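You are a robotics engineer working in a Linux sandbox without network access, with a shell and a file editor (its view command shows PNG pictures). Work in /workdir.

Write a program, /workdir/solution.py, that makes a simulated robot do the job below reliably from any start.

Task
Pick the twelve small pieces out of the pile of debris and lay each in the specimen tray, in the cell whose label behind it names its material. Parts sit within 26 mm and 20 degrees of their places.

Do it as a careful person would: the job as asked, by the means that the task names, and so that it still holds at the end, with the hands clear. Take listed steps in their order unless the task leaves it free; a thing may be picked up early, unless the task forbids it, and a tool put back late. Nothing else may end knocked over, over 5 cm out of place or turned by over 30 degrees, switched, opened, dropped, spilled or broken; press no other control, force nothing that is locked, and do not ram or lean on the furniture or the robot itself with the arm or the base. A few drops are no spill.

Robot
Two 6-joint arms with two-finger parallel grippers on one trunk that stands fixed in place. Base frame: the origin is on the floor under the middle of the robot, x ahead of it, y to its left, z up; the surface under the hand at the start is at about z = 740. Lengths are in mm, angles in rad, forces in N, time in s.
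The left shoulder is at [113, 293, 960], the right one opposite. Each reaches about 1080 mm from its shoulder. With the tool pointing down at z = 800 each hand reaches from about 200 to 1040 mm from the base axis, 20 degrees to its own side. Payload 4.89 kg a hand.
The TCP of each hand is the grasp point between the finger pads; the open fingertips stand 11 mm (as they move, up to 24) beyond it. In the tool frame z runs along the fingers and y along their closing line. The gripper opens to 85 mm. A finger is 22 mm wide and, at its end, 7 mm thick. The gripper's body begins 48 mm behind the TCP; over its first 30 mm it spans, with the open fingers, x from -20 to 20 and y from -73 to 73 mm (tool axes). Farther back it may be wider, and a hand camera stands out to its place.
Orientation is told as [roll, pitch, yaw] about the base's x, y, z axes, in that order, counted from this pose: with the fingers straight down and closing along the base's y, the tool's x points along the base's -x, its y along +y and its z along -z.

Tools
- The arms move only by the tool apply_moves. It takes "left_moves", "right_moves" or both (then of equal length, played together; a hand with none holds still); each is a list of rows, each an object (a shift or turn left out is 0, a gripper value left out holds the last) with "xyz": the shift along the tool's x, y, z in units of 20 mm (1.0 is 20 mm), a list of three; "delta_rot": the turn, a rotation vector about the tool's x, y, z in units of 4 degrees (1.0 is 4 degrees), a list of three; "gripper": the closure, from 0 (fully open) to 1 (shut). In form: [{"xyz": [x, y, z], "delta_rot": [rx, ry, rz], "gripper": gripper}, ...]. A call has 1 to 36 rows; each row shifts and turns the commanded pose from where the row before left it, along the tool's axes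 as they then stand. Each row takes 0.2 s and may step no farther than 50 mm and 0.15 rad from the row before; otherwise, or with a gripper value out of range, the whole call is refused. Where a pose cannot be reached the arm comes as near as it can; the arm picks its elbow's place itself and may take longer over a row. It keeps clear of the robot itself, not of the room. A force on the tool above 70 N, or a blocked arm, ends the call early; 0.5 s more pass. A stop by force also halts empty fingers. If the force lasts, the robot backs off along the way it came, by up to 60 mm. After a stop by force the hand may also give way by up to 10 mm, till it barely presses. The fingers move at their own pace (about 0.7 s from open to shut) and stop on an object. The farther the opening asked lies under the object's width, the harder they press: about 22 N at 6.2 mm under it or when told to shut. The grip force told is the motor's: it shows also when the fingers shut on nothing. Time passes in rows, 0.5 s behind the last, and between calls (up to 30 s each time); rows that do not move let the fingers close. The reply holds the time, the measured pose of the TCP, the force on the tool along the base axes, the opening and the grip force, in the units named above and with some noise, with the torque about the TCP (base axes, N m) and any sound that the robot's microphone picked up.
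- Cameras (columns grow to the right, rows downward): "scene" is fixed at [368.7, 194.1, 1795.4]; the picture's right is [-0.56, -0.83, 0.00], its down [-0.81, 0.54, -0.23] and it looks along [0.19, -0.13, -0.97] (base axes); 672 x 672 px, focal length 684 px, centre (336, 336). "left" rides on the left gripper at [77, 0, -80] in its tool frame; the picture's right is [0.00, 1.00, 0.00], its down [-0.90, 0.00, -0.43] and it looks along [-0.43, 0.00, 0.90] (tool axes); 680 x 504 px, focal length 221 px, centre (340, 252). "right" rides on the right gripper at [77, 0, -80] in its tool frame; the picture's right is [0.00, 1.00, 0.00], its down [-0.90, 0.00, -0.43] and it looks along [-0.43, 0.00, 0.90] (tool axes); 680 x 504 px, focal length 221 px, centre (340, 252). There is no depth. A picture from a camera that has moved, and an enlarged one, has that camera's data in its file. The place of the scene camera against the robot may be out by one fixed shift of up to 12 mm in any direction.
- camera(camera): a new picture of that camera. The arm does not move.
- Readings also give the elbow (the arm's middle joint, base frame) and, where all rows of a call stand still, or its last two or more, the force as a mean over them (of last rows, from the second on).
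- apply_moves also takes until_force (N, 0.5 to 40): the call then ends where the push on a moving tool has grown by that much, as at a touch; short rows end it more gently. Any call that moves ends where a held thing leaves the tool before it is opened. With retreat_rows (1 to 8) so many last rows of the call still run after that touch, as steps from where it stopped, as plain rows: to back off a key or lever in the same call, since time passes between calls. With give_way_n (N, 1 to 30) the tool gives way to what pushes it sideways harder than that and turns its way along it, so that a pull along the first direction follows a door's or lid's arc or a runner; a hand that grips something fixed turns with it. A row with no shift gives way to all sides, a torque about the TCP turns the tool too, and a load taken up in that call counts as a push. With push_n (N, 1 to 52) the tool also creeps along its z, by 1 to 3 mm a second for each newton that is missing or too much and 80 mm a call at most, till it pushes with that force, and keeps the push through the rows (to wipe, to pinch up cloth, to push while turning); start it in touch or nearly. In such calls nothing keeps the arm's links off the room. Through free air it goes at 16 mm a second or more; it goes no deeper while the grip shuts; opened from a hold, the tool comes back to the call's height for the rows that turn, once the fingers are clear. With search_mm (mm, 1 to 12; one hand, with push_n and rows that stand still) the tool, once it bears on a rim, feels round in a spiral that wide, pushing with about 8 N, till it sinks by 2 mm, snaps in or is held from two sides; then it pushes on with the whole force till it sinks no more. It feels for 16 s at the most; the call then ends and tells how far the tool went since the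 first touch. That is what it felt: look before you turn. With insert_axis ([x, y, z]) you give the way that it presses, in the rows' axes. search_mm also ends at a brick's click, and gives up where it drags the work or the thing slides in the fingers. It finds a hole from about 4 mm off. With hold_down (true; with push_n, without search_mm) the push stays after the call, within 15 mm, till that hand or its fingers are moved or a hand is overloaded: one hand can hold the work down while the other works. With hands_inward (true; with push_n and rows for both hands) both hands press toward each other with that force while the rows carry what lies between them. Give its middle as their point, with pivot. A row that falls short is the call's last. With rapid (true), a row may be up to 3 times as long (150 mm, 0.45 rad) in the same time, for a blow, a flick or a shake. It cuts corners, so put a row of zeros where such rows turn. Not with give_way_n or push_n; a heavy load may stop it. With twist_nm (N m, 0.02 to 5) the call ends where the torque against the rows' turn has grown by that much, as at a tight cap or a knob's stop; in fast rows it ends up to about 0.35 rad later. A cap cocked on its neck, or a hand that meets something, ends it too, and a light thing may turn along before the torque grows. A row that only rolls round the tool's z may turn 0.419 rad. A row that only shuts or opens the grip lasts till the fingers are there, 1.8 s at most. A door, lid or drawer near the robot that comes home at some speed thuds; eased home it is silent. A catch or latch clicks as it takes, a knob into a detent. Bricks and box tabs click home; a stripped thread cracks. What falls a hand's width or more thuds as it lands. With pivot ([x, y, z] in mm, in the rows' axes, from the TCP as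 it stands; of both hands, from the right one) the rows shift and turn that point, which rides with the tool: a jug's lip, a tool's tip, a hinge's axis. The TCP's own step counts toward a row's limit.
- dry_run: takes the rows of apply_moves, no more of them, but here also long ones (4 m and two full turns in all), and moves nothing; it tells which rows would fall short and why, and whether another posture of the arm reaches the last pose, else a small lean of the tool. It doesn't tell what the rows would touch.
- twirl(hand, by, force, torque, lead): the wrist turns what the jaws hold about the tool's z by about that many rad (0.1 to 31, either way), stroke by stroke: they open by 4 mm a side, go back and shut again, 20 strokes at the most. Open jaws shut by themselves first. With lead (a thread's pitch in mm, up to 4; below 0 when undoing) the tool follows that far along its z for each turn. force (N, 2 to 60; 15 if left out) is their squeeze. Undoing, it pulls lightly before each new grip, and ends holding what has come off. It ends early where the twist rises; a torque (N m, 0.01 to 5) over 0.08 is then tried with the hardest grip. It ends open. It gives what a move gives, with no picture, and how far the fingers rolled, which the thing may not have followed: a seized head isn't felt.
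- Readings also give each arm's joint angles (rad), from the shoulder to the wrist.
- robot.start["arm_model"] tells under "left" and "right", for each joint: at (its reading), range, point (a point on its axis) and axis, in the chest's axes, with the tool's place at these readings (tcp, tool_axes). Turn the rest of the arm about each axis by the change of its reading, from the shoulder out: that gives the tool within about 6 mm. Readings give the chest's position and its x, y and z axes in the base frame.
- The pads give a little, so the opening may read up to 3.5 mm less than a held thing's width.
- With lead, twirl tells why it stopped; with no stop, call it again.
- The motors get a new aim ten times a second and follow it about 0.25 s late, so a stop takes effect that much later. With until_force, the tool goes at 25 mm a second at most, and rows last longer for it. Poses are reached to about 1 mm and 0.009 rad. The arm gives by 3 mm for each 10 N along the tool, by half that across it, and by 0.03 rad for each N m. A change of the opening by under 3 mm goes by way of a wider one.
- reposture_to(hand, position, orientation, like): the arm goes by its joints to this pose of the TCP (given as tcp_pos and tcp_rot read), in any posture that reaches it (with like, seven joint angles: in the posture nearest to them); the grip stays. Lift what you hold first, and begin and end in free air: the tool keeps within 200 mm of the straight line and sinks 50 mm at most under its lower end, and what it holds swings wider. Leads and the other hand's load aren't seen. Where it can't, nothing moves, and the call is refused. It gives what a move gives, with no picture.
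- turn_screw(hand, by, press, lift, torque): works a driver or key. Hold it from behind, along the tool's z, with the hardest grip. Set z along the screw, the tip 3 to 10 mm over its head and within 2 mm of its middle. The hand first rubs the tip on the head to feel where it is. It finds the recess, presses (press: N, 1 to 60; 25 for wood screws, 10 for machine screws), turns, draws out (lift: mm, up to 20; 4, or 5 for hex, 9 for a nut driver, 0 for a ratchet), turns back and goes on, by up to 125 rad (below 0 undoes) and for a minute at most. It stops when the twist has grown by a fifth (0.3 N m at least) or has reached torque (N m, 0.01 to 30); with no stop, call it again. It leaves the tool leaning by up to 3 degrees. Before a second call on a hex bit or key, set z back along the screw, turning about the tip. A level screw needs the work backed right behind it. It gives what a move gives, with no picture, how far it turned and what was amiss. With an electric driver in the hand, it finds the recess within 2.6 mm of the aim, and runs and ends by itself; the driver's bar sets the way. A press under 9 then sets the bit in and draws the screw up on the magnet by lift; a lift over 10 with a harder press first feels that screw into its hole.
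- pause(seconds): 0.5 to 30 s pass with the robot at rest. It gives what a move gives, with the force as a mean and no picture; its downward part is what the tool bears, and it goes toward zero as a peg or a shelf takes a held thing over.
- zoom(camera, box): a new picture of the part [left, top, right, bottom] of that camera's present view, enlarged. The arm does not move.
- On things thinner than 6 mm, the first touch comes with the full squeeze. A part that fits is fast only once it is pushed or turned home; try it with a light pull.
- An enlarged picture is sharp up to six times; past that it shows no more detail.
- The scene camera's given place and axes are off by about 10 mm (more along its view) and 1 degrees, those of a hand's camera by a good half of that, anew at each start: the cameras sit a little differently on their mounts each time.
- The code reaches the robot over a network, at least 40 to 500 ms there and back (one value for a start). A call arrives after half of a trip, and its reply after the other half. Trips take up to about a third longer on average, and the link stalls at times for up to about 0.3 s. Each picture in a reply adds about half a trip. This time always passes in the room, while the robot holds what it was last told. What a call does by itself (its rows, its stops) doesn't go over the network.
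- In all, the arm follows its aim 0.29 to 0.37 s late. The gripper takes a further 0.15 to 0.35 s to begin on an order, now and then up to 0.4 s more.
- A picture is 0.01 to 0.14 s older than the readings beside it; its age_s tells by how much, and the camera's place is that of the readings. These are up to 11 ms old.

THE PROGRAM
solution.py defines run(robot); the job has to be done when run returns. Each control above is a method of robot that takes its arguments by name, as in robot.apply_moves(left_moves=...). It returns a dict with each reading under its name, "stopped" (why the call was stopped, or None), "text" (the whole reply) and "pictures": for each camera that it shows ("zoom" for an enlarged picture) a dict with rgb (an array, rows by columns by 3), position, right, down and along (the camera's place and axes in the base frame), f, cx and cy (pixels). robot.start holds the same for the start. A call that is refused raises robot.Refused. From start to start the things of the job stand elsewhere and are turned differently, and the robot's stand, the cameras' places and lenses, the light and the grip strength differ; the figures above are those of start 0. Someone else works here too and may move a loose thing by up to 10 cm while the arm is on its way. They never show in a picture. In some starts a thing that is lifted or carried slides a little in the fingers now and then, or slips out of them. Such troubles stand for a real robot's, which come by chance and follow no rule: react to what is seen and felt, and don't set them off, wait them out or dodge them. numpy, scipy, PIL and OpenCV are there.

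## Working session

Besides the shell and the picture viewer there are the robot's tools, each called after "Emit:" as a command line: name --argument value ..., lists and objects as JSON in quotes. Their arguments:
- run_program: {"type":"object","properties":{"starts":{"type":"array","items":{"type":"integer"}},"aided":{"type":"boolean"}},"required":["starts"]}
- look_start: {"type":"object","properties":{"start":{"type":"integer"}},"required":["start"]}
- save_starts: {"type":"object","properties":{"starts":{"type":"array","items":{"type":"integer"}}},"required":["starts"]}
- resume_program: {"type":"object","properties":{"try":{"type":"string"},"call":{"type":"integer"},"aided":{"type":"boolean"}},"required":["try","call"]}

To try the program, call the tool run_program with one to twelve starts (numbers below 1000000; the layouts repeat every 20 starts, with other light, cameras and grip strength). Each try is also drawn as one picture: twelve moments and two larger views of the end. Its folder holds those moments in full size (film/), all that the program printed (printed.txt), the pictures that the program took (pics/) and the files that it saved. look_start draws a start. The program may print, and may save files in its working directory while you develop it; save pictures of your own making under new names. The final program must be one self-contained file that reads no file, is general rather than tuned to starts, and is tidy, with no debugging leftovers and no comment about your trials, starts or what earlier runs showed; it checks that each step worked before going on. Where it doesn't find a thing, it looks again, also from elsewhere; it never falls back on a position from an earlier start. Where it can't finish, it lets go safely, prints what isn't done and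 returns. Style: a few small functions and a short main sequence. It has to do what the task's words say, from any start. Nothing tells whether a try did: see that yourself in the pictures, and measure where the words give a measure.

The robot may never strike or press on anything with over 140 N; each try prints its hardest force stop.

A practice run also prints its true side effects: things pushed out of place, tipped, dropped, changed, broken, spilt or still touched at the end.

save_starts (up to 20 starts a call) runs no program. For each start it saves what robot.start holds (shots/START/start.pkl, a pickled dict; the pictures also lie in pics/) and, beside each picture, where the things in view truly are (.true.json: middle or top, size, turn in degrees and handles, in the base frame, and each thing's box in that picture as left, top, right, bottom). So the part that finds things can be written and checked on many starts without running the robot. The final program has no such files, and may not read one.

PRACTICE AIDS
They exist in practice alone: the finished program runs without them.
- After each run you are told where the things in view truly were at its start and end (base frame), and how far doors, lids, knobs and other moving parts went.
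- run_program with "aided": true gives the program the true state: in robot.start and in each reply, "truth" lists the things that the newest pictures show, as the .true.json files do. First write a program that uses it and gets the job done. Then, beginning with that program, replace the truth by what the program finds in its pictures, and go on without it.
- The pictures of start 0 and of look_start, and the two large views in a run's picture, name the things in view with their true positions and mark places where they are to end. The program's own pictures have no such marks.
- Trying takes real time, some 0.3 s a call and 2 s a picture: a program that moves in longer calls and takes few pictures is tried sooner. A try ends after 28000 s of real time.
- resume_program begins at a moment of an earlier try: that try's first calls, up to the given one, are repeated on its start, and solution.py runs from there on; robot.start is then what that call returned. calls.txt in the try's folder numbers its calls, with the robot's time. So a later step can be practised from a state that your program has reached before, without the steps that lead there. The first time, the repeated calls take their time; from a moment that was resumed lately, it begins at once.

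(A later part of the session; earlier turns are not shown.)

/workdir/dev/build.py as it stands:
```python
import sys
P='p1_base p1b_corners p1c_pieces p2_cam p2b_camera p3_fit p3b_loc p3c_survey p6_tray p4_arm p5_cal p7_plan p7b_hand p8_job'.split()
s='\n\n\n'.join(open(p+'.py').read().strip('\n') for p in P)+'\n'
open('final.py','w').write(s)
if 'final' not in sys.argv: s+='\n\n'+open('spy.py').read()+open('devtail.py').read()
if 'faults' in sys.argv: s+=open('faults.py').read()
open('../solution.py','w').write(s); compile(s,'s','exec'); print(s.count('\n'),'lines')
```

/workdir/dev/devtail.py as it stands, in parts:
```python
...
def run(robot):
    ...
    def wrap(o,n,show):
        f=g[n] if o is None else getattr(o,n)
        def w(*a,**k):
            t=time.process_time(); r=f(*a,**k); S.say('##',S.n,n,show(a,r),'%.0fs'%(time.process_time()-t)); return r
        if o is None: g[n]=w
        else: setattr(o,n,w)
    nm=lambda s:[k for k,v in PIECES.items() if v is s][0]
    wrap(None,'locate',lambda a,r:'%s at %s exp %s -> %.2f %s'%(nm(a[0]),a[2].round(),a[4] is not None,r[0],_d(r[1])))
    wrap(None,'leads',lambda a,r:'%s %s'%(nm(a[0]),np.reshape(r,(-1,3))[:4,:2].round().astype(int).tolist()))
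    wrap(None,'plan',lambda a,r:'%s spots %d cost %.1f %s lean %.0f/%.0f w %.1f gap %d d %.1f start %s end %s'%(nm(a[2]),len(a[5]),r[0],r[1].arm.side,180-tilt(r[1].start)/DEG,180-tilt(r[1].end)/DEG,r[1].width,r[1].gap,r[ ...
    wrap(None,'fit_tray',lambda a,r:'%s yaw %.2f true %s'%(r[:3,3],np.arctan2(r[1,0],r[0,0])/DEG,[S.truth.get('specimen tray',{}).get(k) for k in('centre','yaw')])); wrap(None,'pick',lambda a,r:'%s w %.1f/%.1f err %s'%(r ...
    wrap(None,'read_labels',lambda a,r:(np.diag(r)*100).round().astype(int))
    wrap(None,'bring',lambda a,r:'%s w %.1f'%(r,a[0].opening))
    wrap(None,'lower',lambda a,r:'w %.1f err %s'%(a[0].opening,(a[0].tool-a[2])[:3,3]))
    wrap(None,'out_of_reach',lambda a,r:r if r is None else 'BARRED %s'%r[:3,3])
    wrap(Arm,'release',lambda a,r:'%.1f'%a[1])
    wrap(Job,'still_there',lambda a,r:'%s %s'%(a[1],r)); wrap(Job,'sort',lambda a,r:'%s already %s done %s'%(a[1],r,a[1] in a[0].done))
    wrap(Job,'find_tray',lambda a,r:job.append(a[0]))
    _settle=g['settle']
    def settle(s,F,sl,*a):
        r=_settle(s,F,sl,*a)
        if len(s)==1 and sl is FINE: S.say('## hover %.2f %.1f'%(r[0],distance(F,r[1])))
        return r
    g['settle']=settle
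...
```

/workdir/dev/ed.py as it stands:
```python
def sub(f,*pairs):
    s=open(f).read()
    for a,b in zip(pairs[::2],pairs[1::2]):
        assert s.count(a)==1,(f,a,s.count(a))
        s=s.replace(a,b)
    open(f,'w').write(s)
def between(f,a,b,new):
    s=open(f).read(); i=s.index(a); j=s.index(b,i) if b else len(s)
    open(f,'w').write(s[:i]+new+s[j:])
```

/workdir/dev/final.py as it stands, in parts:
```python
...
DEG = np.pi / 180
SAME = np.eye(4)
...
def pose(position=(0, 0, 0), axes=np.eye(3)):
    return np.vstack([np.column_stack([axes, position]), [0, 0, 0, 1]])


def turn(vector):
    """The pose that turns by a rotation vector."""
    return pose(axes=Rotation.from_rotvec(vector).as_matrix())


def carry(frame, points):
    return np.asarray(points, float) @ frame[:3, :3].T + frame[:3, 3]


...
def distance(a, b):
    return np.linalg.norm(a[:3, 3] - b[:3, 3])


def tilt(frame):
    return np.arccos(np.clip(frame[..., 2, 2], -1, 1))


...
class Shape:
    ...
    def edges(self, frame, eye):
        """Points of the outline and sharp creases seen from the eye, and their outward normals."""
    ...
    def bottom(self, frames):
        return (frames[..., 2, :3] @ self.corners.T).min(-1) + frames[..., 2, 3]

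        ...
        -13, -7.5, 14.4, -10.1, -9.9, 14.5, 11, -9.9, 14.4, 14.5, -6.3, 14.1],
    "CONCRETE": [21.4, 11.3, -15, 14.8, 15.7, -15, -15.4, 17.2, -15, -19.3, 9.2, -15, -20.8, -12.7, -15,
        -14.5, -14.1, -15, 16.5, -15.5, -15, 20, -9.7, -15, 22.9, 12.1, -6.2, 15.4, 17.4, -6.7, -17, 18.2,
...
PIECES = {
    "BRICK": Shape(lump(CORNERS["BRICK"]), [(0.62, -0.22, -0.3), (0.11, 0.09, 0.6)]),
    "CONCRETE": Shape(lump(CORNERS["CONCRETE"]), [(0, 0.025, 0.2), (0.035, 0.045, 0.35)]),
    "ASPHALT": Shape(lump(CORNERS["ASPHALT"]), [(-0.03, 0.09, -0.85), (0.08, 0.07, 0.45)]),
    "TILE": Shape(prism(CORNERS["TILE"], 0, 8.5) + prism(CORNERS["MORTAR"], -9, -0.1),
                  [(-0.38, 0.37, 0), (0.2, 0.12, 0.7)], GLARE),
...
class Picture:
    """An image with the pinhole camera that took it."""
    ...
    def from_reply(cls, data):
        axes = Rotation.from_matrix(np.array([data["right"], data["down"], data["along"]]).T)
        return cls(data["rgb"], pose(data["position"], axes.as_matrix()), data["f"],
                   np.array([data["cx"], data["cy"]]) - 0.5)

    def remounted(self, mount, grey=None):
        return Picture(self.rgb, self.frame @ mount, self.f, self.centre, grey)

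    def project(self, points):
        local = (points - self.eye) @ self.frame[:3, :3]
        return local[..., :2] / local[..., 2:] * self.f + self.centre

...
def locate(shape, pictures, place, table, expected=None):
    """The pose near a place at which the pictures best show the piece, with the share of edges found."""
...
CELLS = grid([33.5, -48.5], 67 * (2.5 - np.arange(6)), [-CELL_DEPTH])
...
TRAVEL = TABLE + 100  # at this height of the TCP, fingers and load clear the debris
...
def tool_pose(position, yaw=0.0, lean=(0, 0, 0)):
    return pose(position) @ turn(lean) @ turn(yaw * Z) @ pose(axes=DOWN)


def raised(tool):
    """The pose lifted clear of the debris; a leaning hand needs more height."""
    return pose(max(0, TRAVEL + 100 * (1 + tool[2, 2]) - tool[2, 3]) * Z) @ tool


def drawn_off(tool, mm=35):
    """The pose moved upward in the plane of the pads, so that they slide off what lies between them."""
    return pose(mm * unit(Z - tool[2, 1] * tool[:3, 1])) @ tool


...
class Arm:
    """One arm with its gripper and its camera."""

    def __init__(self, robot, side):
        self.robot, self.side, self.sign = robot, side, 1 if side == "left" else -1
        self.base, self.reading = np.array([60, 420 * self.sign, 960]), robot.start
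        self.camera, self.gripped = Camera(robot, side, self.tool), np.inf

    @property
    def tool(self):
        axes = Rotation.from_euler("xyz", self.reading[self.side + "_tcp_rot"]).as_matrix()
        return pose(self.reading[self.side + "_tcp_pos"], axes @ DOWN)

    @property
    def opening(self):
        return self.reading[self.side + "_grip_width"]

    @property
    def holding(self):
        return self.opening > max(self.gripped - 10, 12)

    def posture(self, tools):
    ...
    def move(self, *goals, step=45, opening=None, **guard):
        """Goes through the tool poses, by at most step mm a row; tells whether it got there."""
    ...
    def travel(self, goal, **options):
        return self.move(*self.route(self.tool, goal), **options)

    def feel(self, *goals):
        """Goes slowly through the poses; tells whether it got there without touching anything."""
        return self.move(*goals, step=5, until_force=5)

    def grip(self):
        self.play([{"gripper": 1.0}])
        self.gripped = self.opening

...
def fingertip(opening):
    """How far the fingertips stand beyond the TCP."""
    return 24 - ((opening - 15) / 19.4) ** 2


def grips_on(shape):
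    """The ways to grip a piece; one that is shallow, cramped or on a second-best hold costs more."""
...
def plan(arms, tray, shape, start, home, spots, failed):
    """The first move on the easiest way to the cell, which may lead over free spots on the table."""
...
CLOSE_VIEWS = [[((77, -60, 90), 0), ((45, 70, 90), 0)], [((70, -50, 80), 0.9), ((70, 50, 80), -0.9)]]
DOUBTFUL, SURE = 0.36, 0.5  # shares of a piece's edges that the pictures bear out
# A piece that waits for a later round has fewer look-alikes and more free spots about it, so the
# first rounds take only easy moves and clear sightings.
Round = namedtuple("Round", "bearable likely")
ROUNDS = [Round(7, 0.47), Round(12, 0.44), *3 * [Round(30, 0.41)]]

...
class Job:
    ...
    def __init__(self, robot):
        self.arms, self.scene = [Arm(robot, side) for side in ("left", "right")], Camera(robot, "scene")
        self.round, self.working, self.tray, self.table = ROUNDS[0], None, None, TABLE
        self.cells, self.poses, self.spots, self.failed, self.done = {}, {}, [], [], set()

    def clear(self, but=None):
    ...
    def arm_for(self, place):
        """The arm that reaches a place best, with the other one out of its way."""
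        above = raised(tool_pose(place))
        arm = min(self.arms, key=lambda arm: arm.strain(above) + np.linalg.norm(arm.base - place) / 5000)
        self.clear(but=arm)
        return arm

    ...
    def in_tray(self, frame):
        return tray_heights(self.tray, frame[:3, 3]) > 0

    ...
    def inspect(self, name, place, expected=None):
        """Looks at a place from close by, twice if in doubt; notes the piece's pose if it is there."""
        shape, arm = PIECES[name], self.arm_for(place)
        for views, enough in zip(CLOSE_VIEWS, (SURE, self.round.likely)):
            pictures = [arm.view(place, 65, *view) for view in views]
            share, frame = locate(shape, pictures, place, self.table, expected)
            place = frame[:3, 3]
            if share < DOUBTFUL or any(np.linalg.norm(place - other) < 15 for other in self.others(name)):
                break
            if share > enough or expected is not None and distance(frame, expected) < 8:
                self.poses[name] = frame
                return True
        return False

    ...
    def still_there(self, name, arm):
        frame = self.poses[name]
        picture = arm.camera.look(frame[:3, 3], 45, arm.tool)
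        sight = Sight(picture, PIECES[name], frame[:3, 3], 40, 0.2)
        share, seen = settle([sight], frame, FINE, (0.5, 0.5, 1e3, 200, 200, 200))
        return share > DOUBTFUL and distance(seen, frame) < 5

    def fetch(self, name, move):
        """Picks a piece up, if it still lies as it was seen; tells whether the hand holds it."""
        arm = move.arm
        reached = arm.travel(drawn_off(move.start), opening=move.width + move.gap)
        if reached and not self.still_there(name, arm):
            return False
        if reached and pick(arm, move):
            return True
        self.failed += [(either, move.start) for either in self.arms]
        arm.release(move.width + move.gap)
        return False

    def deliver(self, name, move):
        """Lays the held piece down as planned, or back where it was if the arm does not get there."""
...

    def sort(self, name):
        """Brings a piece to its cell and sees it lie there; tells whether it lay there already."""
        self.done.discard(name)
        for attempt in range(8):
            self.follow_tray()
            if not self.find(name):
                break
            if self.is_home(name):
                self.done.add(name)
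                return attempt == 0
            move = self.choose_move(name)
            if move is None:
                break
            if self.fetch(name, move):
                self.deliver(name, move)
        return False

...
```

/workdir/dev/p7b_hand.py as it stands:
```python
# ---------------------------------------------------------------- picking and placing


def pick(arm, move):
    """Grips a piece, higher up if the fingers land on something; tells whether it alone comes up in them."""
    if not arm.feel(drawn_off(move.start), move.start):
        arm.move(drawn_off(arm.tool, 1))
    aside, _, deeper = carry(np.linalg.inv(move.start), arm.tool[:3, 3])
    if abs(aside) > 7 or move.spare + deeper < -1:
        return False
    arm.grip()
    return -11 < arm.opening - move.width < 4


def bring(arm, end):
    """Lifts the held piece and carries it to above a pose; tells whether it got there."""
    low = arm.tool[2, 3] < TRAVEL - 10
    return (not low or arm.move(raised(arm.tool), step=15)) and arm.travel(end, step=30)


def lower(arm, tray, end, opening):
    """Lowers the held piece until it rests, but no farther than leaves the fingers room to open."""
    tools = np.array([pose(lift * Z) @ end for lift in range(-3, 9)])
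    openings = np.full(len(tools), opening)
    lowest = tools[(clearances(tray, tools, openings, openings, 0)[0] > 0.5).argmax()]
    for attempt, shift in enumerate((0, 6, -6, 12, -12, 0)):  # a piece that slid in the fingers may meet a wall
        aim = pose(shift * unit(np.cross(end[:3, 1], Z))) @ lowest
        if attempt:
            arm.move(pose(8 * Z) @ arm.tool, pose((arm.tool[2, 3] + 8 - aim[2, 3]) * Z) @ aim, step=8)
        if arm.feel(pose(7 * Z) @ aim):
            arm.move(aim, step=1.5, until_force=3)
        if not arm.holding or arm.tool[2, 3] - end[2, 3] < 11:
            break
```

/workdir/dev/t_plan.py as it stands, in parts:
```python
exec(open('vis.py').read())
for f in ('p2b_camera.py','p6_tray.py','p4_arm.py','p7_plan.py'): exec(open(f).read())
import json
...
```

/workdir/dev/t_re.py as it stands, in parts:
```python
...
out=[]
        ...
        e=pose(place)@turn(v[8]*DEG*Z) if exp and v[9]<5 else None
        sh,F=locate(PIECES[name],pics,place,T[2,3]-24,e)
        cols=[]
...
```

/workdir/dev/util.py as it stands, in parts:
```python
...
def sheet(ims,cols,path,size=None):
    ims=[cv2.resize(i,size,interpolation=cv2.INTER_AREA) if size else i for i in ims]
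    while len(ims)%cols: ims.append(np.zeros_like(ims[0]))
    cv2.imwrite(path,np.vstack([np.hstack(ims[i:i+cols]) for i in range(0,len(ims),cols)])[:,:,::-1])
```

```bash
cd /workdir/dev; export OMP_NUM_THREADS=1 OPENBLAS_NUM_THREADS=1; python - <<'E'
import glob,re,numpy as np
V=[]
for f in glob.glob('../runs/01[3-7]*/log.txt'):
    L=open(f).read().split('\n')
    for i,l in enumerate(L):
        if ' pick True' in l: V.append(float(re.search(r'F \[[^,]*, [^,]*, ([^\]]*)\]',L[i+1]).group(1)))
V=np.sort(V); print(len(V),V[:8],V[-4:],V.mean(),V.std())
from ed import *
between('p7b_hand.py','def pick','def lower','''def pick(arm, move):
    """Closes the fingers on a piece, higher up if they land on something; tells whether they hold it alone."""
    if not arm.feel(drawn_off(move.start), move.start):
        arm.move(drawn_off(arm.tool, 1))
    aside, _, deeper = carry(np.linalg.inv(move.start), arm.tool[:3, 3])
    if abs(aside) > 7 or move.spare + deeper < -1:
        return False
    arm.grip()
    return -11 < arm.opening - move.width < 4


def bring(arm, end):
    """Lifts the held piece and, if nothing hangs on to it, carries it to above a pose; tells whether it did."""
    low = arm.tool[2, 3] < TRAVEL - 10
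    return (not low or arm.move(raised(arm.tool), step=15) and arm.load < HEAVY) and arm.travel(end, step=30)


def drag(arm, top, shift):
    """Draws a piece along by its top with the shut fingertips."""
    tool = tool_pose(top + fingertip(0) * Z)
    if arm.travel(tool, opening=0) and arm.feel(pose(8 * Z) @ tool):
        arm.move(pose(-4 * Z) @ tool, step=1.5, until_force=3)
        arm.move(pose(-Z) @ arm.tool)
        arm.move(pose(shift) @ arm.tool, step=3, until_force=6)
    arm.move(raised(arm.tool), step=15)


''')
sub('p7b_hand.py','picking and placing\n','picking and placing\n\nHEAVY = 3.5  # more than any piece weighs\n')
sub('p4_arm.py','''    @property
    def holding''','''    @property
    def load(self):
        return -self.reading[self.side + "_ft_force"][2]

    @property
    def holding''')
sub('p8_job.py','''DOUBTFUL, SURE = 0.36, 0.5  # shares of a piece's edges that the pictures bear out
''','',
'''# first rounds take only easy moves and clear sightings.
Round = namedtuple("Round", "bearable likely")
ROUNDS = [Round(7, 0.47), Round(12, 0.44), *3 * [Round(30, 0.41)]]''','''# first rounds take only easy moves and clear sightings.
Round = namedtuple("Round", "bearable likely late")
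ROUNDS = [Round(7, 0.47, False), Round(12, 0.44, False), *4 * [Round(30, 0.41, True)]]''',
'''        self.cells, self.poses, self.spots, self.failed, self.done = {}, {}, [], [], set()
''','''        self.cells, self.poses, self.spots, self.failed = {}, {}, [], []
        self.touched, self.done = set(), set()
''',
'''        shape, arm = PIECES[name], self.arm_for(place)
''','''        arm, tumbled = self.arm_for(place), name in self.touched or self.round.late
''',
'locate(shape, pictures, place, self.table, expected)','locate(PIECES[name], pictures, place, self.table, expected, tumbled)',
'return share > DOUBTFUL and distance(seen, frame) < 5','return share > 0.8 * DOUBTFUL and distance(seen, frame) < 5',
'''        if reached and pick(arm, move):''','''        self.touched.add(name)
        if reached and pick(arm, move):''',
'''    def sort(self, name):''','''    def loosen(self, name):
        """Draws a piece that offers no grip toward the middle of the cell that it lies in."""
        frame, cells = self.poses[name], carry(self.tray, CELLS)
        corners = carry(frame, PIECES[name].corners)
        top = corners[corners[:, 2] > corners[:, 2].max() - 3].mean(0)
        shift = (min(cells, key=lambda cell: np.linalg.norm(cell - frame[:3, 3])) - frame[:3, 3]) * [1, 1, 0]
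        drag(self.arm_for(top), top, shift)
        self.poses[name] = pose(shift) @ frame

    def sort(self, name):''',
'''            if move is None:
                break
            if self.fetch(name, move):
                self.deliver(name, move)
''','''            if move and self.fetch(name, move):
                self.deliver(name, move)
            elif not move and self.round.late and self.in_tray(self.poses[name]) and attempt < 3:
                self.loosen(name)
            elif not move:
                break
''')
sub('devtail.py',"r[1].gap,r[1].depth","r[1].gap,r[1].spare","    wrap(Arm,'release'","    wrap(None,'drag',lambda a,r:'%s by %s'%(a[1],a[2]))\n    wrap(Arm,'release'")
sub('t_re.py','place,T[2,3]-24,e)','place,T[2,3]-24,e,True)')
E
python build.py faults; cat t_plan.py; cat > t_odd.py <<'E'
from util import *
from final import *
import time
np.set_printoptions(precision=1,suppress=True,linewidth=200)
ims=[]
for run,cases in (('017_start40',[(382,'COPPER',(446,62)),(391,'COPPER',(477,45))]),('017_start45',[(425,'COPPER',(532,-32)),(439,'COPPER',(514,-50)),(58,'BRICK',(583,168)),(62,'BRICK',(581,152)),(307,'PINE',(513,191)),(316,'PINE',(506,163)),(493,'BRASS',(499,-133))]),('017_start43',[(518,'CONCRETE',(421,197))])):
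    d=load(f'../runs/{run}/data.pkl'); P=d['pics']
    for n,name,place in cases:
        pics=[Picture.from_reply(p).remounted(*d['cams'][p['cam']]) for p in [p for p in P if p['n']<=n][-2:]]
        t=time.time(); sh,F=locate(PIECES[name],pics,np.r_[place,755],740,None,True)
        print(run,n,name,round(sh,2),F[:3,3],round(tilt(F)/DEG),round(time.time()-t))
        for p in pics:
            im=p.rgb.copy()
            for q in p.project(PIECES[name].edges(F,p.eye)[0]): cv2.circle(im,tuple(np.int32(q.round())),2,(0,255,0),-1)
            ims.append(im)
sheet(ims,4,'a.png',(400,300))
E
python t_odd.py
```

```text
1193 lines
exec(open('vis.py').read())
for f in ('p2b_camera.py','p6_tray.py','p4_arm.py','p7_plan.py'): exec(open(f).read())
import json
class R: start=pickle.load(open('../shots/0/start.pkl','rb'))
arms=[Arm(R,s) for s in('left','right')]
np.set_printoptions(precision=0,suppress=True,linewidth=170)
for s in map(int,sys.argv[1:]):
    T={}
    for f in glob.glob(f'../shots/{s}/pics/*.true.json'):
        for t in json.load(open(f))['things']: T[t['name']]=t
    st=pickle.load(open(f'../shots/{s}/start.pkl','rb'))
    r=spot_tray(Picture.from_reply(st['pictures']['scene']),pose([600,0,764.]),600,span(10,2)*DEG)
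    tray=pose(np.r_[(r[:2,3]/50).round()*50,764]); out=[]; t0=time.time()
    P={N2L[n]:true_pose(T[n]) for n in NAMES if n in T}
    spots=[np.r_[P[N2L[n]][:2,3],740] for n in NAMES if n in T and T[n]['tilt']==0 and T[n]['foot_top_z'][0]<742]
    for k,l in enumerate(LAB):
        if l not in P: out.append('--'); continue
        sh=PIECES[l]; A=P[l]
        if s==2 and l=='PINE': A=A@turn(X*np.pi/2)
        home=tray@pose(CELLS[k]-sh.bottom(SAME)*Z)
        c,m=plan(arms,tray,sh,A,home,[],[])
        o='%.1f'%c
        if c>4:
            c2,m=plan(arms,tray,sh,A,home,spots,[]); o+='>%s %.1f'%(l,c2)
        if c>4.5 or s==5: o+='(%s %d/%d w%d d%d)'%(m.arm.side[0],180-tilt(m.start)/DEG,180-tilt(m.end)/DEG,m.width,m.depth)+str(m.start[:2,3])+str(m.rest[:2,3])
        out.append(o)
    print(s,tray[:2,3],*out,'%.0fs'%(time.time()-t0),flush=True)
017_start40 382 COPPER 0.3 [474.8  54.3 778.2] 30 11
017_start40 391 COPPER 0.53 [472.5  53.3 780.4] 65 7
017_start45 425 COPPER 0.51 [512.  -48.5 764.2] 124 9
017_start45 439 COPPER 0.51 [511.9 -48.5 764.5] 56 11
017_start45 58 BRICK 0.49 [580.8 151.8 764.2] 88 14
017_start45 62 BRICK 0.44 [580.5 151.7 764.5] 89 9
017_start45 307 PINE 0.34 [509.2 187.9 756. ] 17 10
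017_start45 316 PINE 0.41 [506.9 153.8 762.4] 95 9
017_start45 493 BRASS 0.67 [ 506.7 -104.9  762.1] 97 11
017_start43 518 CONCRETE 0.44 [420.6 197.4 772.2] 84 10Traceback (most recent call last):
  File "<stdin>", line 6, in <module>
AttributeError: 'NoneType' object has no attribute 'group'
```

View /workdir/dev/a.png

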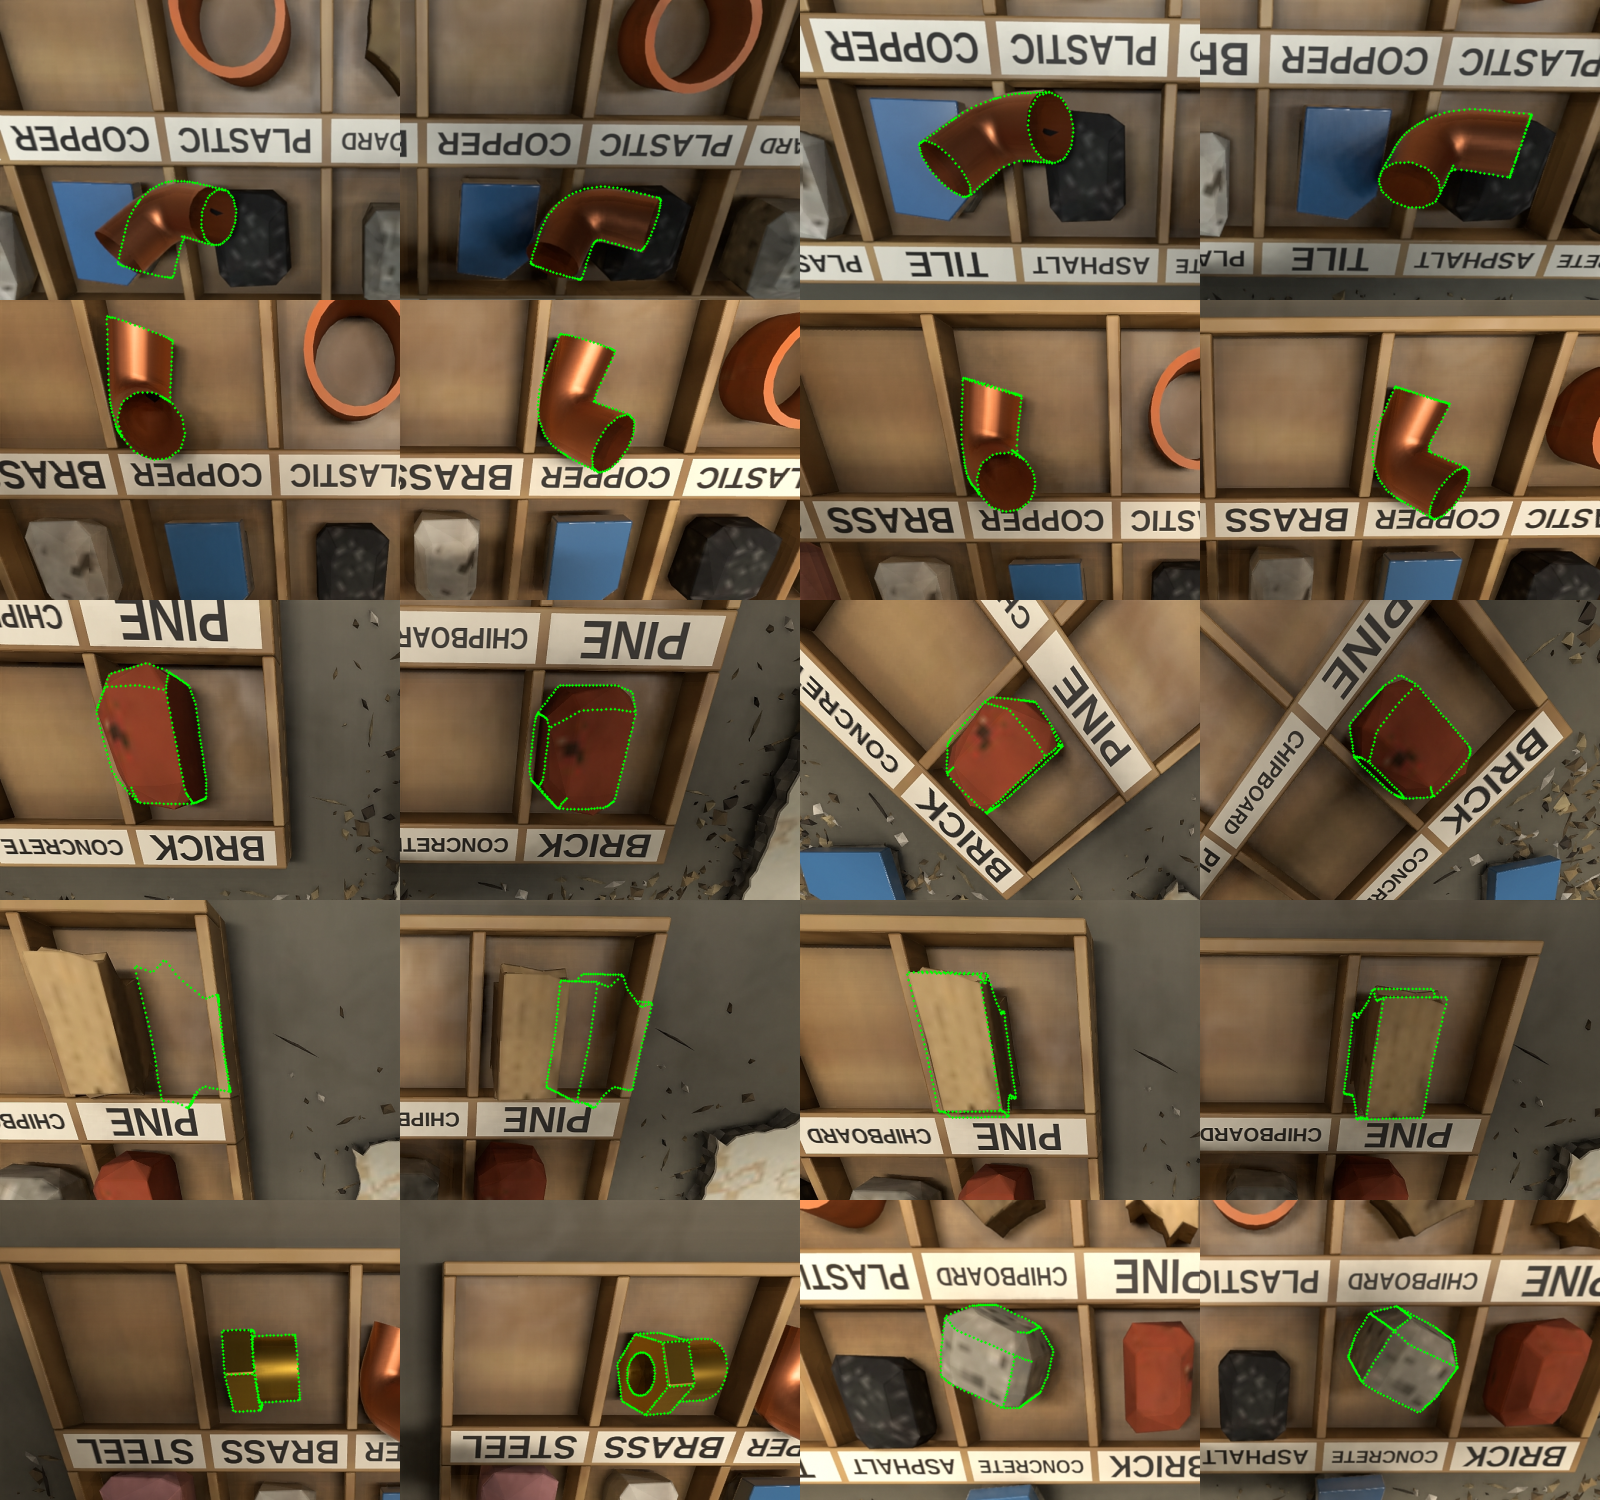

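```bash
cd /workdir/dev; export OMP_NUM_THREADS=1 OPENBLAS_NUM_THREADS=1; python - <<'E'
import glob,re,numpy as np
V=[]
for f in glob.glob('../runs/01[3-7]*/log.txt'):
    L=open(f).read().split('\n')
    for i,l in enumerate(L):
        m=' pick True' in l and re.search(r'F \[[^,]*, [^,]*, ([^\]]*)\]',L[i+1])
        if m: V.append(float(m.group(1)))
V=np.sort(V); print(len(V),V[:8],V[-4:],V.mean(),V.std())
from ed import *
between('p7b_hand.py','def pick','def lower','''def pick(arm, move):
    """Closes the fingers on a piece, higher up if they land on something; tells whether they hold it alone."""
    if not arm.feel(drawn_off(move.start), move.start):
        arm.move(drawn_off(arm.tool, 1))
    aside, _, deeper = carry(np.linalg.inv(move.start), arm.tool[:3, 3])
    if abs(aside) > 7 or move.spare + deeper < -1:
        return False
    arm.grip()
    return -11 < arm.opening - move.width < 4


def bring(arm, end):
    """Lifts the held piece and, if nothing hangs on to it, carries it to above a pose; tells whether it did."""
    low = arm.tool[2, 3] < TRAVEL - 10
    return (not low or arm.move(raised(arm.tool), step=15) and arm.load < HEAVY) and arm.travel(end, step=30)


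def drag(arm, top, shift):
    """Draws a piece along by its top with the shut fingertips."""
    tool = tool_pose(top + fingertip(0) * Z)
    if arm.travel(tool, opening=0) and arm.feel(pose(8 * Z) @ tool):
        arm.move(pose(-4 * Z) @ tool, step=1.5, until_force=3)
        arm.move(pose(-Z) @ arm.tool)
        arm.move(pose(shift) @ arm.tool, step=3, until_force=6)
    arm.move(raised(arm.tool), step=15)


''')
sub('p7b_hand.py','picking and placing\n','picking and placing\n\nHEAVY = 3.5  # more than any piece weighs\n')
sub('p4_arm.py','''    @property
    def holding''','''    @property
    def load(self):
        return -self.reading[self.side + "_ft_force"][2]

    @property
    def holding''')
sub('p8_job.py','''DOUBTFUL, SURE = 0.36, 0.5  # shares of a piece's edges that the pictures bear out
''','',
'''# first rounds take only easy moves and clear sightings.
Round = namedtuple("Round", "bearable likely")
ROUNDS = [Round(7, 0.47), Round(12, 0.44), *3 * [Round(30, 0.41)]]''','''# first rounds take only easy moves and clear sightings.
Round = namedtuple("Round", "bearable likely late")
ROUNDS = [Round(7, 0.47, False), Round(12, 0.44, False), *4 * [Round(30, 0.41, True)]]''',
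'''        self.cells, self.poses, self.spots, self.failed, self.done = {}, {}, [], [], set()
''','''        self.cells, self.poses, self.spots, self.failed = {}, {}, [], []
        self.touched, self.done = set(), set()
''',
'''        shape, arm = PIECES[name], self.arm_for(place)
''','''        arm, tumbled = self.arm_for(place), name in self.touched or self.round.late
''',
'locate(shape, pictures, place, self.table, expected)','locate(PIECES[name], pictures, place, self.table, expected, tumbled)',
'return share > DOUBTFUL and distance(seen, frame) < 5','return share > 0.8 * DOUBTFUL and distance(seen, frame) < 5',
'''        if reached and pick(arm, move):''','''        self.touched.add(name)
        if reached and pick(arm, move):''',
'''    def sort(self, name):''','''    def loosen(self, name):
        """Draws a piece that offers no grip toward the middle of the cell that it lies in."""
        frame, cells = self.poses[name], carry(self.tray, CELLS)
        corners = carry(frame, PIECES[name].corners)
        top = corners[corners[:, 2] > corners[:, 2].max() - 3].mean(0)
        shift = (min(cells, key=lambda cell: np.linalg.norm(cell - frame[:3, 3])) - frame[:3, 3]) * [1, 1, 0]
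        drag(self.arm_for(top), top, shift)
        self.poses[name] = pose(shift) @ frame

    def sort(self, name):''',
'''            if move is None:
                break
            if self.fetch(name, move):
                self.deliver(name, move)
''','''            if move and self.fetch(name, move):
                self.deliver(name, move)
            elif not move and self.round.late and self.in_tray(self.poses[name]) and attempt < 3:
                self.loosen(name)
            elif not move:
                break
''')
sub('devtail.py',"r[1].gap,r[1].depth","r[1].gap,r[1].spare","    wrap(Arm,'release'","    wrap(None,'drag',lambda a,r:'%s by %s'%(a[1],a[2]))\n    wrap(Arm,'release'")
sub('t_re.py','place,T[2,3]-24,e)','place,T[2,3]-24,e,True)')
E
python build.py faults; cat > t_cellplan.py <<'E'
# how often a piece lying anyhow flat in its cell offers a grip
from final import *
import pickle,time
class R: start=pickle.load(open('../shots/0/start.pkl','rb'))
arms=[Arm(R,s) for s in('left','right')]
rng=np.random.default_rng(0); tray=pose([500,0,764.]); spots=[np.array(p) for p in([650,100,740.],[480,-330,740.],[450,330,740.])]
for k,(name,sh) in enumerate(PIECES.items()):
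    home=tray@pose(CELLS[k]-sh.bottom(SAME)*Z); out=[]; t=time.time()
    for lie in (0*X,np.pi/2*X,np.pi*X):
        for _ in range(3):
            while True:
                F=turn(rng.uniform(0,6.28)*Z)@turn(lie); c=carry(F,sh.corners); lo,hi=-30.5-c.min(0),30.5-c.max(0)
                if (lo<hi)[:2].all(): break
            xy=np.clip(rng.uniform(lo-5,hi+5),lo,hi)[:2]
            F=tray@pose(CELLS[k]+np.r_[xy,-sh.bottom(F)])@F
            cost=plan(arms,tray,sh,F,home,spots,[])[0]; o='%.0f'%cost
            if cost>30:
                G=F.copy(); G[:2,3]=home[:2,3]; o+='>%.0f'%plan(arms,tray,sh,G,home,spots,[])[0]
            out.append(o)
        out.append('|')
    print('%-10s'%name,*out,len(grips_on(sh).costs),'%.0fs'%(time.time()-t),flush=True)
E
python t_cellplan.py
```

```text
318 [-7.6 -1.9 -1.5 -1.5 -1.5 -1.5 -1.5 -1.4] [0.8 0.8 0.8 1. ] -0.39748427672955977 0.663983564767292
1222 lines
BRICK      3 inf>1 inf>2 | 16 15 16 | 20 22 21 | 2208 26s
CONCRETE   inf>2 4 3 | 15 15 15 | 21 23 22 | 2272 21s
ASPHALT    2 4 2 | 15 15 15 | 24 25 21 | 2240 20s
TILE       13 inf>5 inf>5 | 15 16 15 | inf>inf inf>inf inf>inf | 1820 22s
PLASTER    11 13 inf>3 | 17 14 17 | 22 30 30 | 2060 18s
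FOAM       4 4 4 | 14 14 14 | 22 22 23 | 2300 19s
PINE       1 8 1 | 14 19 19 | 26 24 21 | 2152 17s
CHIPBOARD  4 6 inf>inf | 15 15 15 | inf>26 inf>26 29 | 1856 17s
PLASTIC    6 6 7 | 11 10 11 | 6 6 8 | 2160 37s
COPPER     inf>inf inf>12 2 | 6 7 5 | 13 inf>inf inf>inf | 1316 11s
BRASS      2 3 inf>2 | 10 10 11 | 14 20 17 | 2080 21s
STEEL      5 inf>1 10 | 9 9 9 | inf>1 5 3 | 1768 24s
```

Emit:
run_program --starts '[40,45,47,52]' --aided true

```text
start 40: the program ran to its end; ended at 1657 s after 760 calls; force stops 0; side effects: none; picture: runs/018_start40/film.png
truly, at the start (base frame, mm): brick lump middle [615.0, -99.0, 755.0], turned -135.0 degrees; concrete lump middle [497.0, 455.0, 755.0], turned -127.0 degrees; asphalt lump middle [355.0, -222.0, 753.0], turned -127.0 degrees; tile shard middle [682.0, 344.0, 749.0], turned 90.0 degrees; plaster chunk middle [624.0, 15.0, 752.0], turned 44.0 degrees; insulation chunk middle [421.0, 489.0, 756.0], turned 147.0 degrees; pine stub middle [384.0, 333.0, 752.0], turned -42.0 degrees; chipboard corner middle [374.0, -295.0, 749.0], turned 94.0 degrees; waste pipe ring middle [595.0, 86.0, 752.0], turned -67.0 degrees; copper elbow middle [605.0, 183.0, 751.0], turned 148.0 degrees; brass fitting middle [587.0, -230.0, 763.0], turned 118.0 degrees; rusty nut middle [392.0, 420.0, 749.0], turned -92.0 degrees; plastic moulding middle [589.0, 577.0, 779.0], turned -115.0 degrees; old slat middle [596.0, 579.0, 770.0], turned -109.0 degrees; plywood slab middle [559.0, 581.0, 758.0], turned -1.0 degrees; plasterboard slab middle [555.0, 568.0, 746.0], turned -13.0 degrees
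truly, at the end (base frame, mm): brick lump middle [483.0, 217.0, 763.0], turned 0.0 degrees; concrete lump middle [491.0, 151.0, 763.0], turned 2.0 degrees; asphalt lump middle [483.0, 84.0, 761.0], turned 0.0 degrees; tile shard middle [482.0, 16.0, 757.0], turned 0.0 degrees; plaster chunk middle [491.0, -45.0, 760.0], turned 4.0 degrees; insulation chunk middle [478.0, -119.0, 764.0], turned 1.0 degrees; pine stub middle [402.0, 218.0, 760.0], turned 0.0 degrees; chipboard corner middle [400.0, 151.0, 757.0], turned 0.0 degrees; waste pipe ring middle [402.0, 84.0, 760.0], turned 30.0 degrees; copper elbow middle [404.0, 14.0, 759.0], turned -87.0 degrees; brass fitting middle [396.0, -41.0, 762.0], turned 120.0 degrees; rusty nut middle [399.0, -118.0, 757.0], turned 0.0 degrees; plastic moulding middle [589.0, 577.0, 779.0], turned -115.0 degrees; plywood slab middle [559.0, 581.0, 758.0], turned -1.0 degrees; old slat middle [596.0, 579.0, 770.0], turned -109.0 degrees; plasterboard slab middle [555.0, 568.0, 746.0], turned -13.0 degrees
All twelve pieces lie in their cells.

start 45: the program ran to its end; ended at 2200 s after 849 calls; force stops 0; side effects: none; picture: runs/018_start45/film.png
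truly, at the start (base frame, mm): brick lump middle [458.0, -346.0, 755.0], turned -77.0 degrees; concrete lump middle [560.0, 347.0, 768.0], turned -31.0 degrees; asphalt lump middle [520.0, -381.0, 753.0], turned -24.0 degrees; tile shard middle [697.0, 143.0, 749.0], turned -39.0 degrees; plaster chunk middle [744.0, -68.0, 752.0], turned -103.0 degrees; insulation chunk middle [476.0, 292.0, 756.0], turned 35.0 degrees; pine stub middle [654.0, 391.0, 759.0], turned 156.0 degrees; chipboard corner middle [494.0, -522.0, 749.0], turned 15.0 degrees; waste pipe ring middle [688.0, 33.0, 752.0], turned -138.0 degrees; copper elbow middle [705.0, -188.0, 751.0], turned -77.0 degrees; brass fitting middle [501.0, -260.0, 754.0], turned -69.0 degrees; rusty nut middle [499.0, 429.0, 749.0], turned -76.0 degrees; plywood slab middle [660.0, -308.0, 745.0], turned -170.0 degrees; plasterboard slab middle [643.0, 317.0, 746.0], turned 0.0 degrees; specimen tray middle [550.0, 0.0, 752.0], turned -90.0 degrees; old slat middle [803.0, -378.0, 776.0], turned -113.0 degrees
truly, at the end (base frame, mm): brick lump middle [582.0, 177.0, 763.0], turned -3.0 degrees; concrete lump middle [586.0, 101.0, 763.0], turned -3.0 degrees; asphalt lump middle [583.0, 33.0, 761.0], turned 0.0 degrees; tile shard middle [584.0, -32.0, 757.0], turned 0.0 degrees; plaster chunk middle [583.0, -99.0, 760.0], turned 1.0 degrees; insulation chunk middle [576.0, -167.0, 764.0], turned -3.0 degrees; pine stub middle [500.0, 168.0, 760.0], turned 0.0 degrees; chipboard corner middle [509.0, 101.0, 757.0], turned 0.0 degrees; waste pipe ring middle [502.0, 33.0, 760.0], turned -103.0 degrees; copper elbow middle [506.0, -37.0, 759.0], turned -1.0 degrees; brass fitting middle [500.0, -101.0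, 762.0], turned -61.0 degrees; rusty nut middle [503.0, -167.0, 757.0], turned -180.0 degrees
All twelve pieces lie in their cells.

start 47: the program ran to its end; ended at 8179 s after 3638 calls; force stops 0; side effects: none; picture: runs/018_start47/film.png
truly, at the start (base frame, mm): brick lump middle [415.0, -233.0, 755.0], turned 61.0 degrees; concrete lump middle [544.0, 421.0, 768.0], turned 23.0 degrees; asphalt lump middle [366.0, -333.0, 753.0], turned 55.0 degrees; tile shard middle [578.0, 265.0, 749.0], turned -74.0 degrees; plaster chunk middle [603.0, 197.0, 752.0], turned -28.0 degrees; insulation chunk middle [409.0, 562.0, 756.0], turned 41.0 degrees; pine stub middle [639.0, 455.0, 760.0], turned 1.0 degrees; chipboard corner middle [382.0, -150.0, 749.0], turned 108.0 degrees; waste pipe ring middle [586.0, 108.0, 752.0], turned 94.0 degrees; copper elbow middle [617.0, 24.0, 751.0], turned -98.0 degrees; brass fitting middle [497.0, -250.0, 763.0], turned -22.0 degrees; rusty nut middle [365.0, 461.0, 749.0], turned -30.0 degrees; plywood slab middle [560.0, -208.0, 744.0], turned -170.0 degrees; plasterboard slab middle [530.0, 437.0, 746.0], turned 8.0 degrees; specimen tray middle [450.0, 100.0, 752.0], turned -90.0 degrees; long pine slat middle [772.0, -50.0, 756.0], turned -74.0 degrees
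truly, at the end (base frame, mm): brick lump middle [483.0, 267.0, 763.0], turned 0.0 degrees; concrete lump middle [483.0, 200.0, 763.0], turned 0.0 degrees; asphalt lump middle [491.0, 134.0, 761.0], turned -1.0 degrees; tile shard middle [484.0, 65.0, 757.0], turned 0.0 degrees; plaster chunk middle [482.0, -4.0, 760.0], turned -2.0 degrees; insulation chunk middle [484.0, -68.0, 764.0], turned 1.0 degrees; pine stub middle [404.0, 267.0, 760.0], turned 0.0 degrees; chipboard corner middle [410.0, 125.0, 757.0], turned 16.0 degrees; waste pipe ring middle [402.0, 133.0, 779.0], turned 164.0 degrees; copper elbow middle [404.0, 64.0, 759.0], turned -91.0 degrees; brass fitting middle [400.0, 0.0, 762.0], turned -60.0 degrees; rusty nut middle [401.0, -88.0, 763.0], turned 4.0 degrees; plastic moulding middle [589.0, 627.0, 779.0], turned -115.0 degrees; plywood slab middle [559.0, 631.0, 758.0], turned -1.0 degrees; plasterboard slab middle [555.0, 618.0, 746.0], turned -13.0 degrees; old slat middle [596.0, 629.0, 770.0], turned -109.0 degrees
Not in their cells: CHIPBOARD, PLASTIC, STEEL

start 52: the program ran to its end; ended at 8305 s after 3348 calls; force stops 0; side effects: spot scrap was pushed out of place; picture: runs/018_start52/film.png
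truly, at the start (base frame, mm): brick lump middle [598.0, -138.0, 755.0], turned 120.0 degrees; concrete lump middle [515.0, 156.0, 768.0], turned 67.0 degrees; asphalt lump middle [348.0, -586.0, 753.0], turned 19.0 degrees; tile shard middle [552.0, -59.0, 749.0], turned 64.0 degrees; plaster chunk middle [531.0, -204.0, 752.0], turned -68.0 degrees; insulation chunk middle [346.0, 370.0, 756.0], turned 122.0 degrees; pine stub middle [320.0, 250.0, 752.0], turned -67.0 degrees; chipboard corner middle [327.0, -443.0, 749.0], turned -14.0 degrees; waste pipe ring middle [576.0, 39.0, 752.0], turned 176.0 degrees; copper elbow middle [538.0, -296.0, 751.0], turned 105.0 degrees; brass fitting middle [564.0, -367.0, 754.0], turned -56.0 degrees; rusty nut middle [334.0, 93.0, 749.0], turned 179.0 degrees; old slat middle [653.0, -528.0, 776.0], turned -113.0 degrees; plywood slab middle [510.0, -458.0, 745.0], turned -170.0 degrees; old slat middle [742.0, -504.0, 761.0], turned -22.0 degrees; plywood slab middle [740.0, -479.0, 746.0], turned -65.0 degrees
truly, at the end (base frame, mm): brick lump middle [432.0, 17.0, 763.0], turned 0.0 degrees; concrete lump middle [432.0, -49.0, 763.0], turned -1.0 degrees; asphalt lump middle [440.0, -116.0, 761.0], turned 1.0 degrees; tile shard middle [415.0, -173.0, 767.0], turned -180.0 degrees; plaster chunk middle [425.0, -264.0, 769.0], turned -9.0 degrees; insulation chunk middle [432.0, -317.0, 764.0], turned 2.0 degrees; pine stub middle [350.0, 18.0, 760.0], turned 0.0 degrees; chipboard corner middle [351.0, -49.0, 757.0], turned 0.0 degrees; waste pipe ring middle [341.0, -127.0, 760.0], turned -164.0 degrees; copper elbow middle [444.0, -239.0, 759.0], turned 96.0 degrees; brass fitting middle [352.0, -251.0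, 762.0], turned -62.0 degrees; rusty nut middle [351.0, -313.0, 757.0], turned -179.0 degrees; faced slab middle [479.0, -668.0, 746.0], turned -151.0 degrees; plywood slab middle [510.0, -458.0, 745.0], turned -170.0 degrees; plastic moulding middle [539.0, 377.0, 779.0], turned -115.0 degrees; plywood slab middle [509.0, 381.0, 758.0], turned -1.0 degrees
Not in their cells: TILE, PLASTER, COPPER
```

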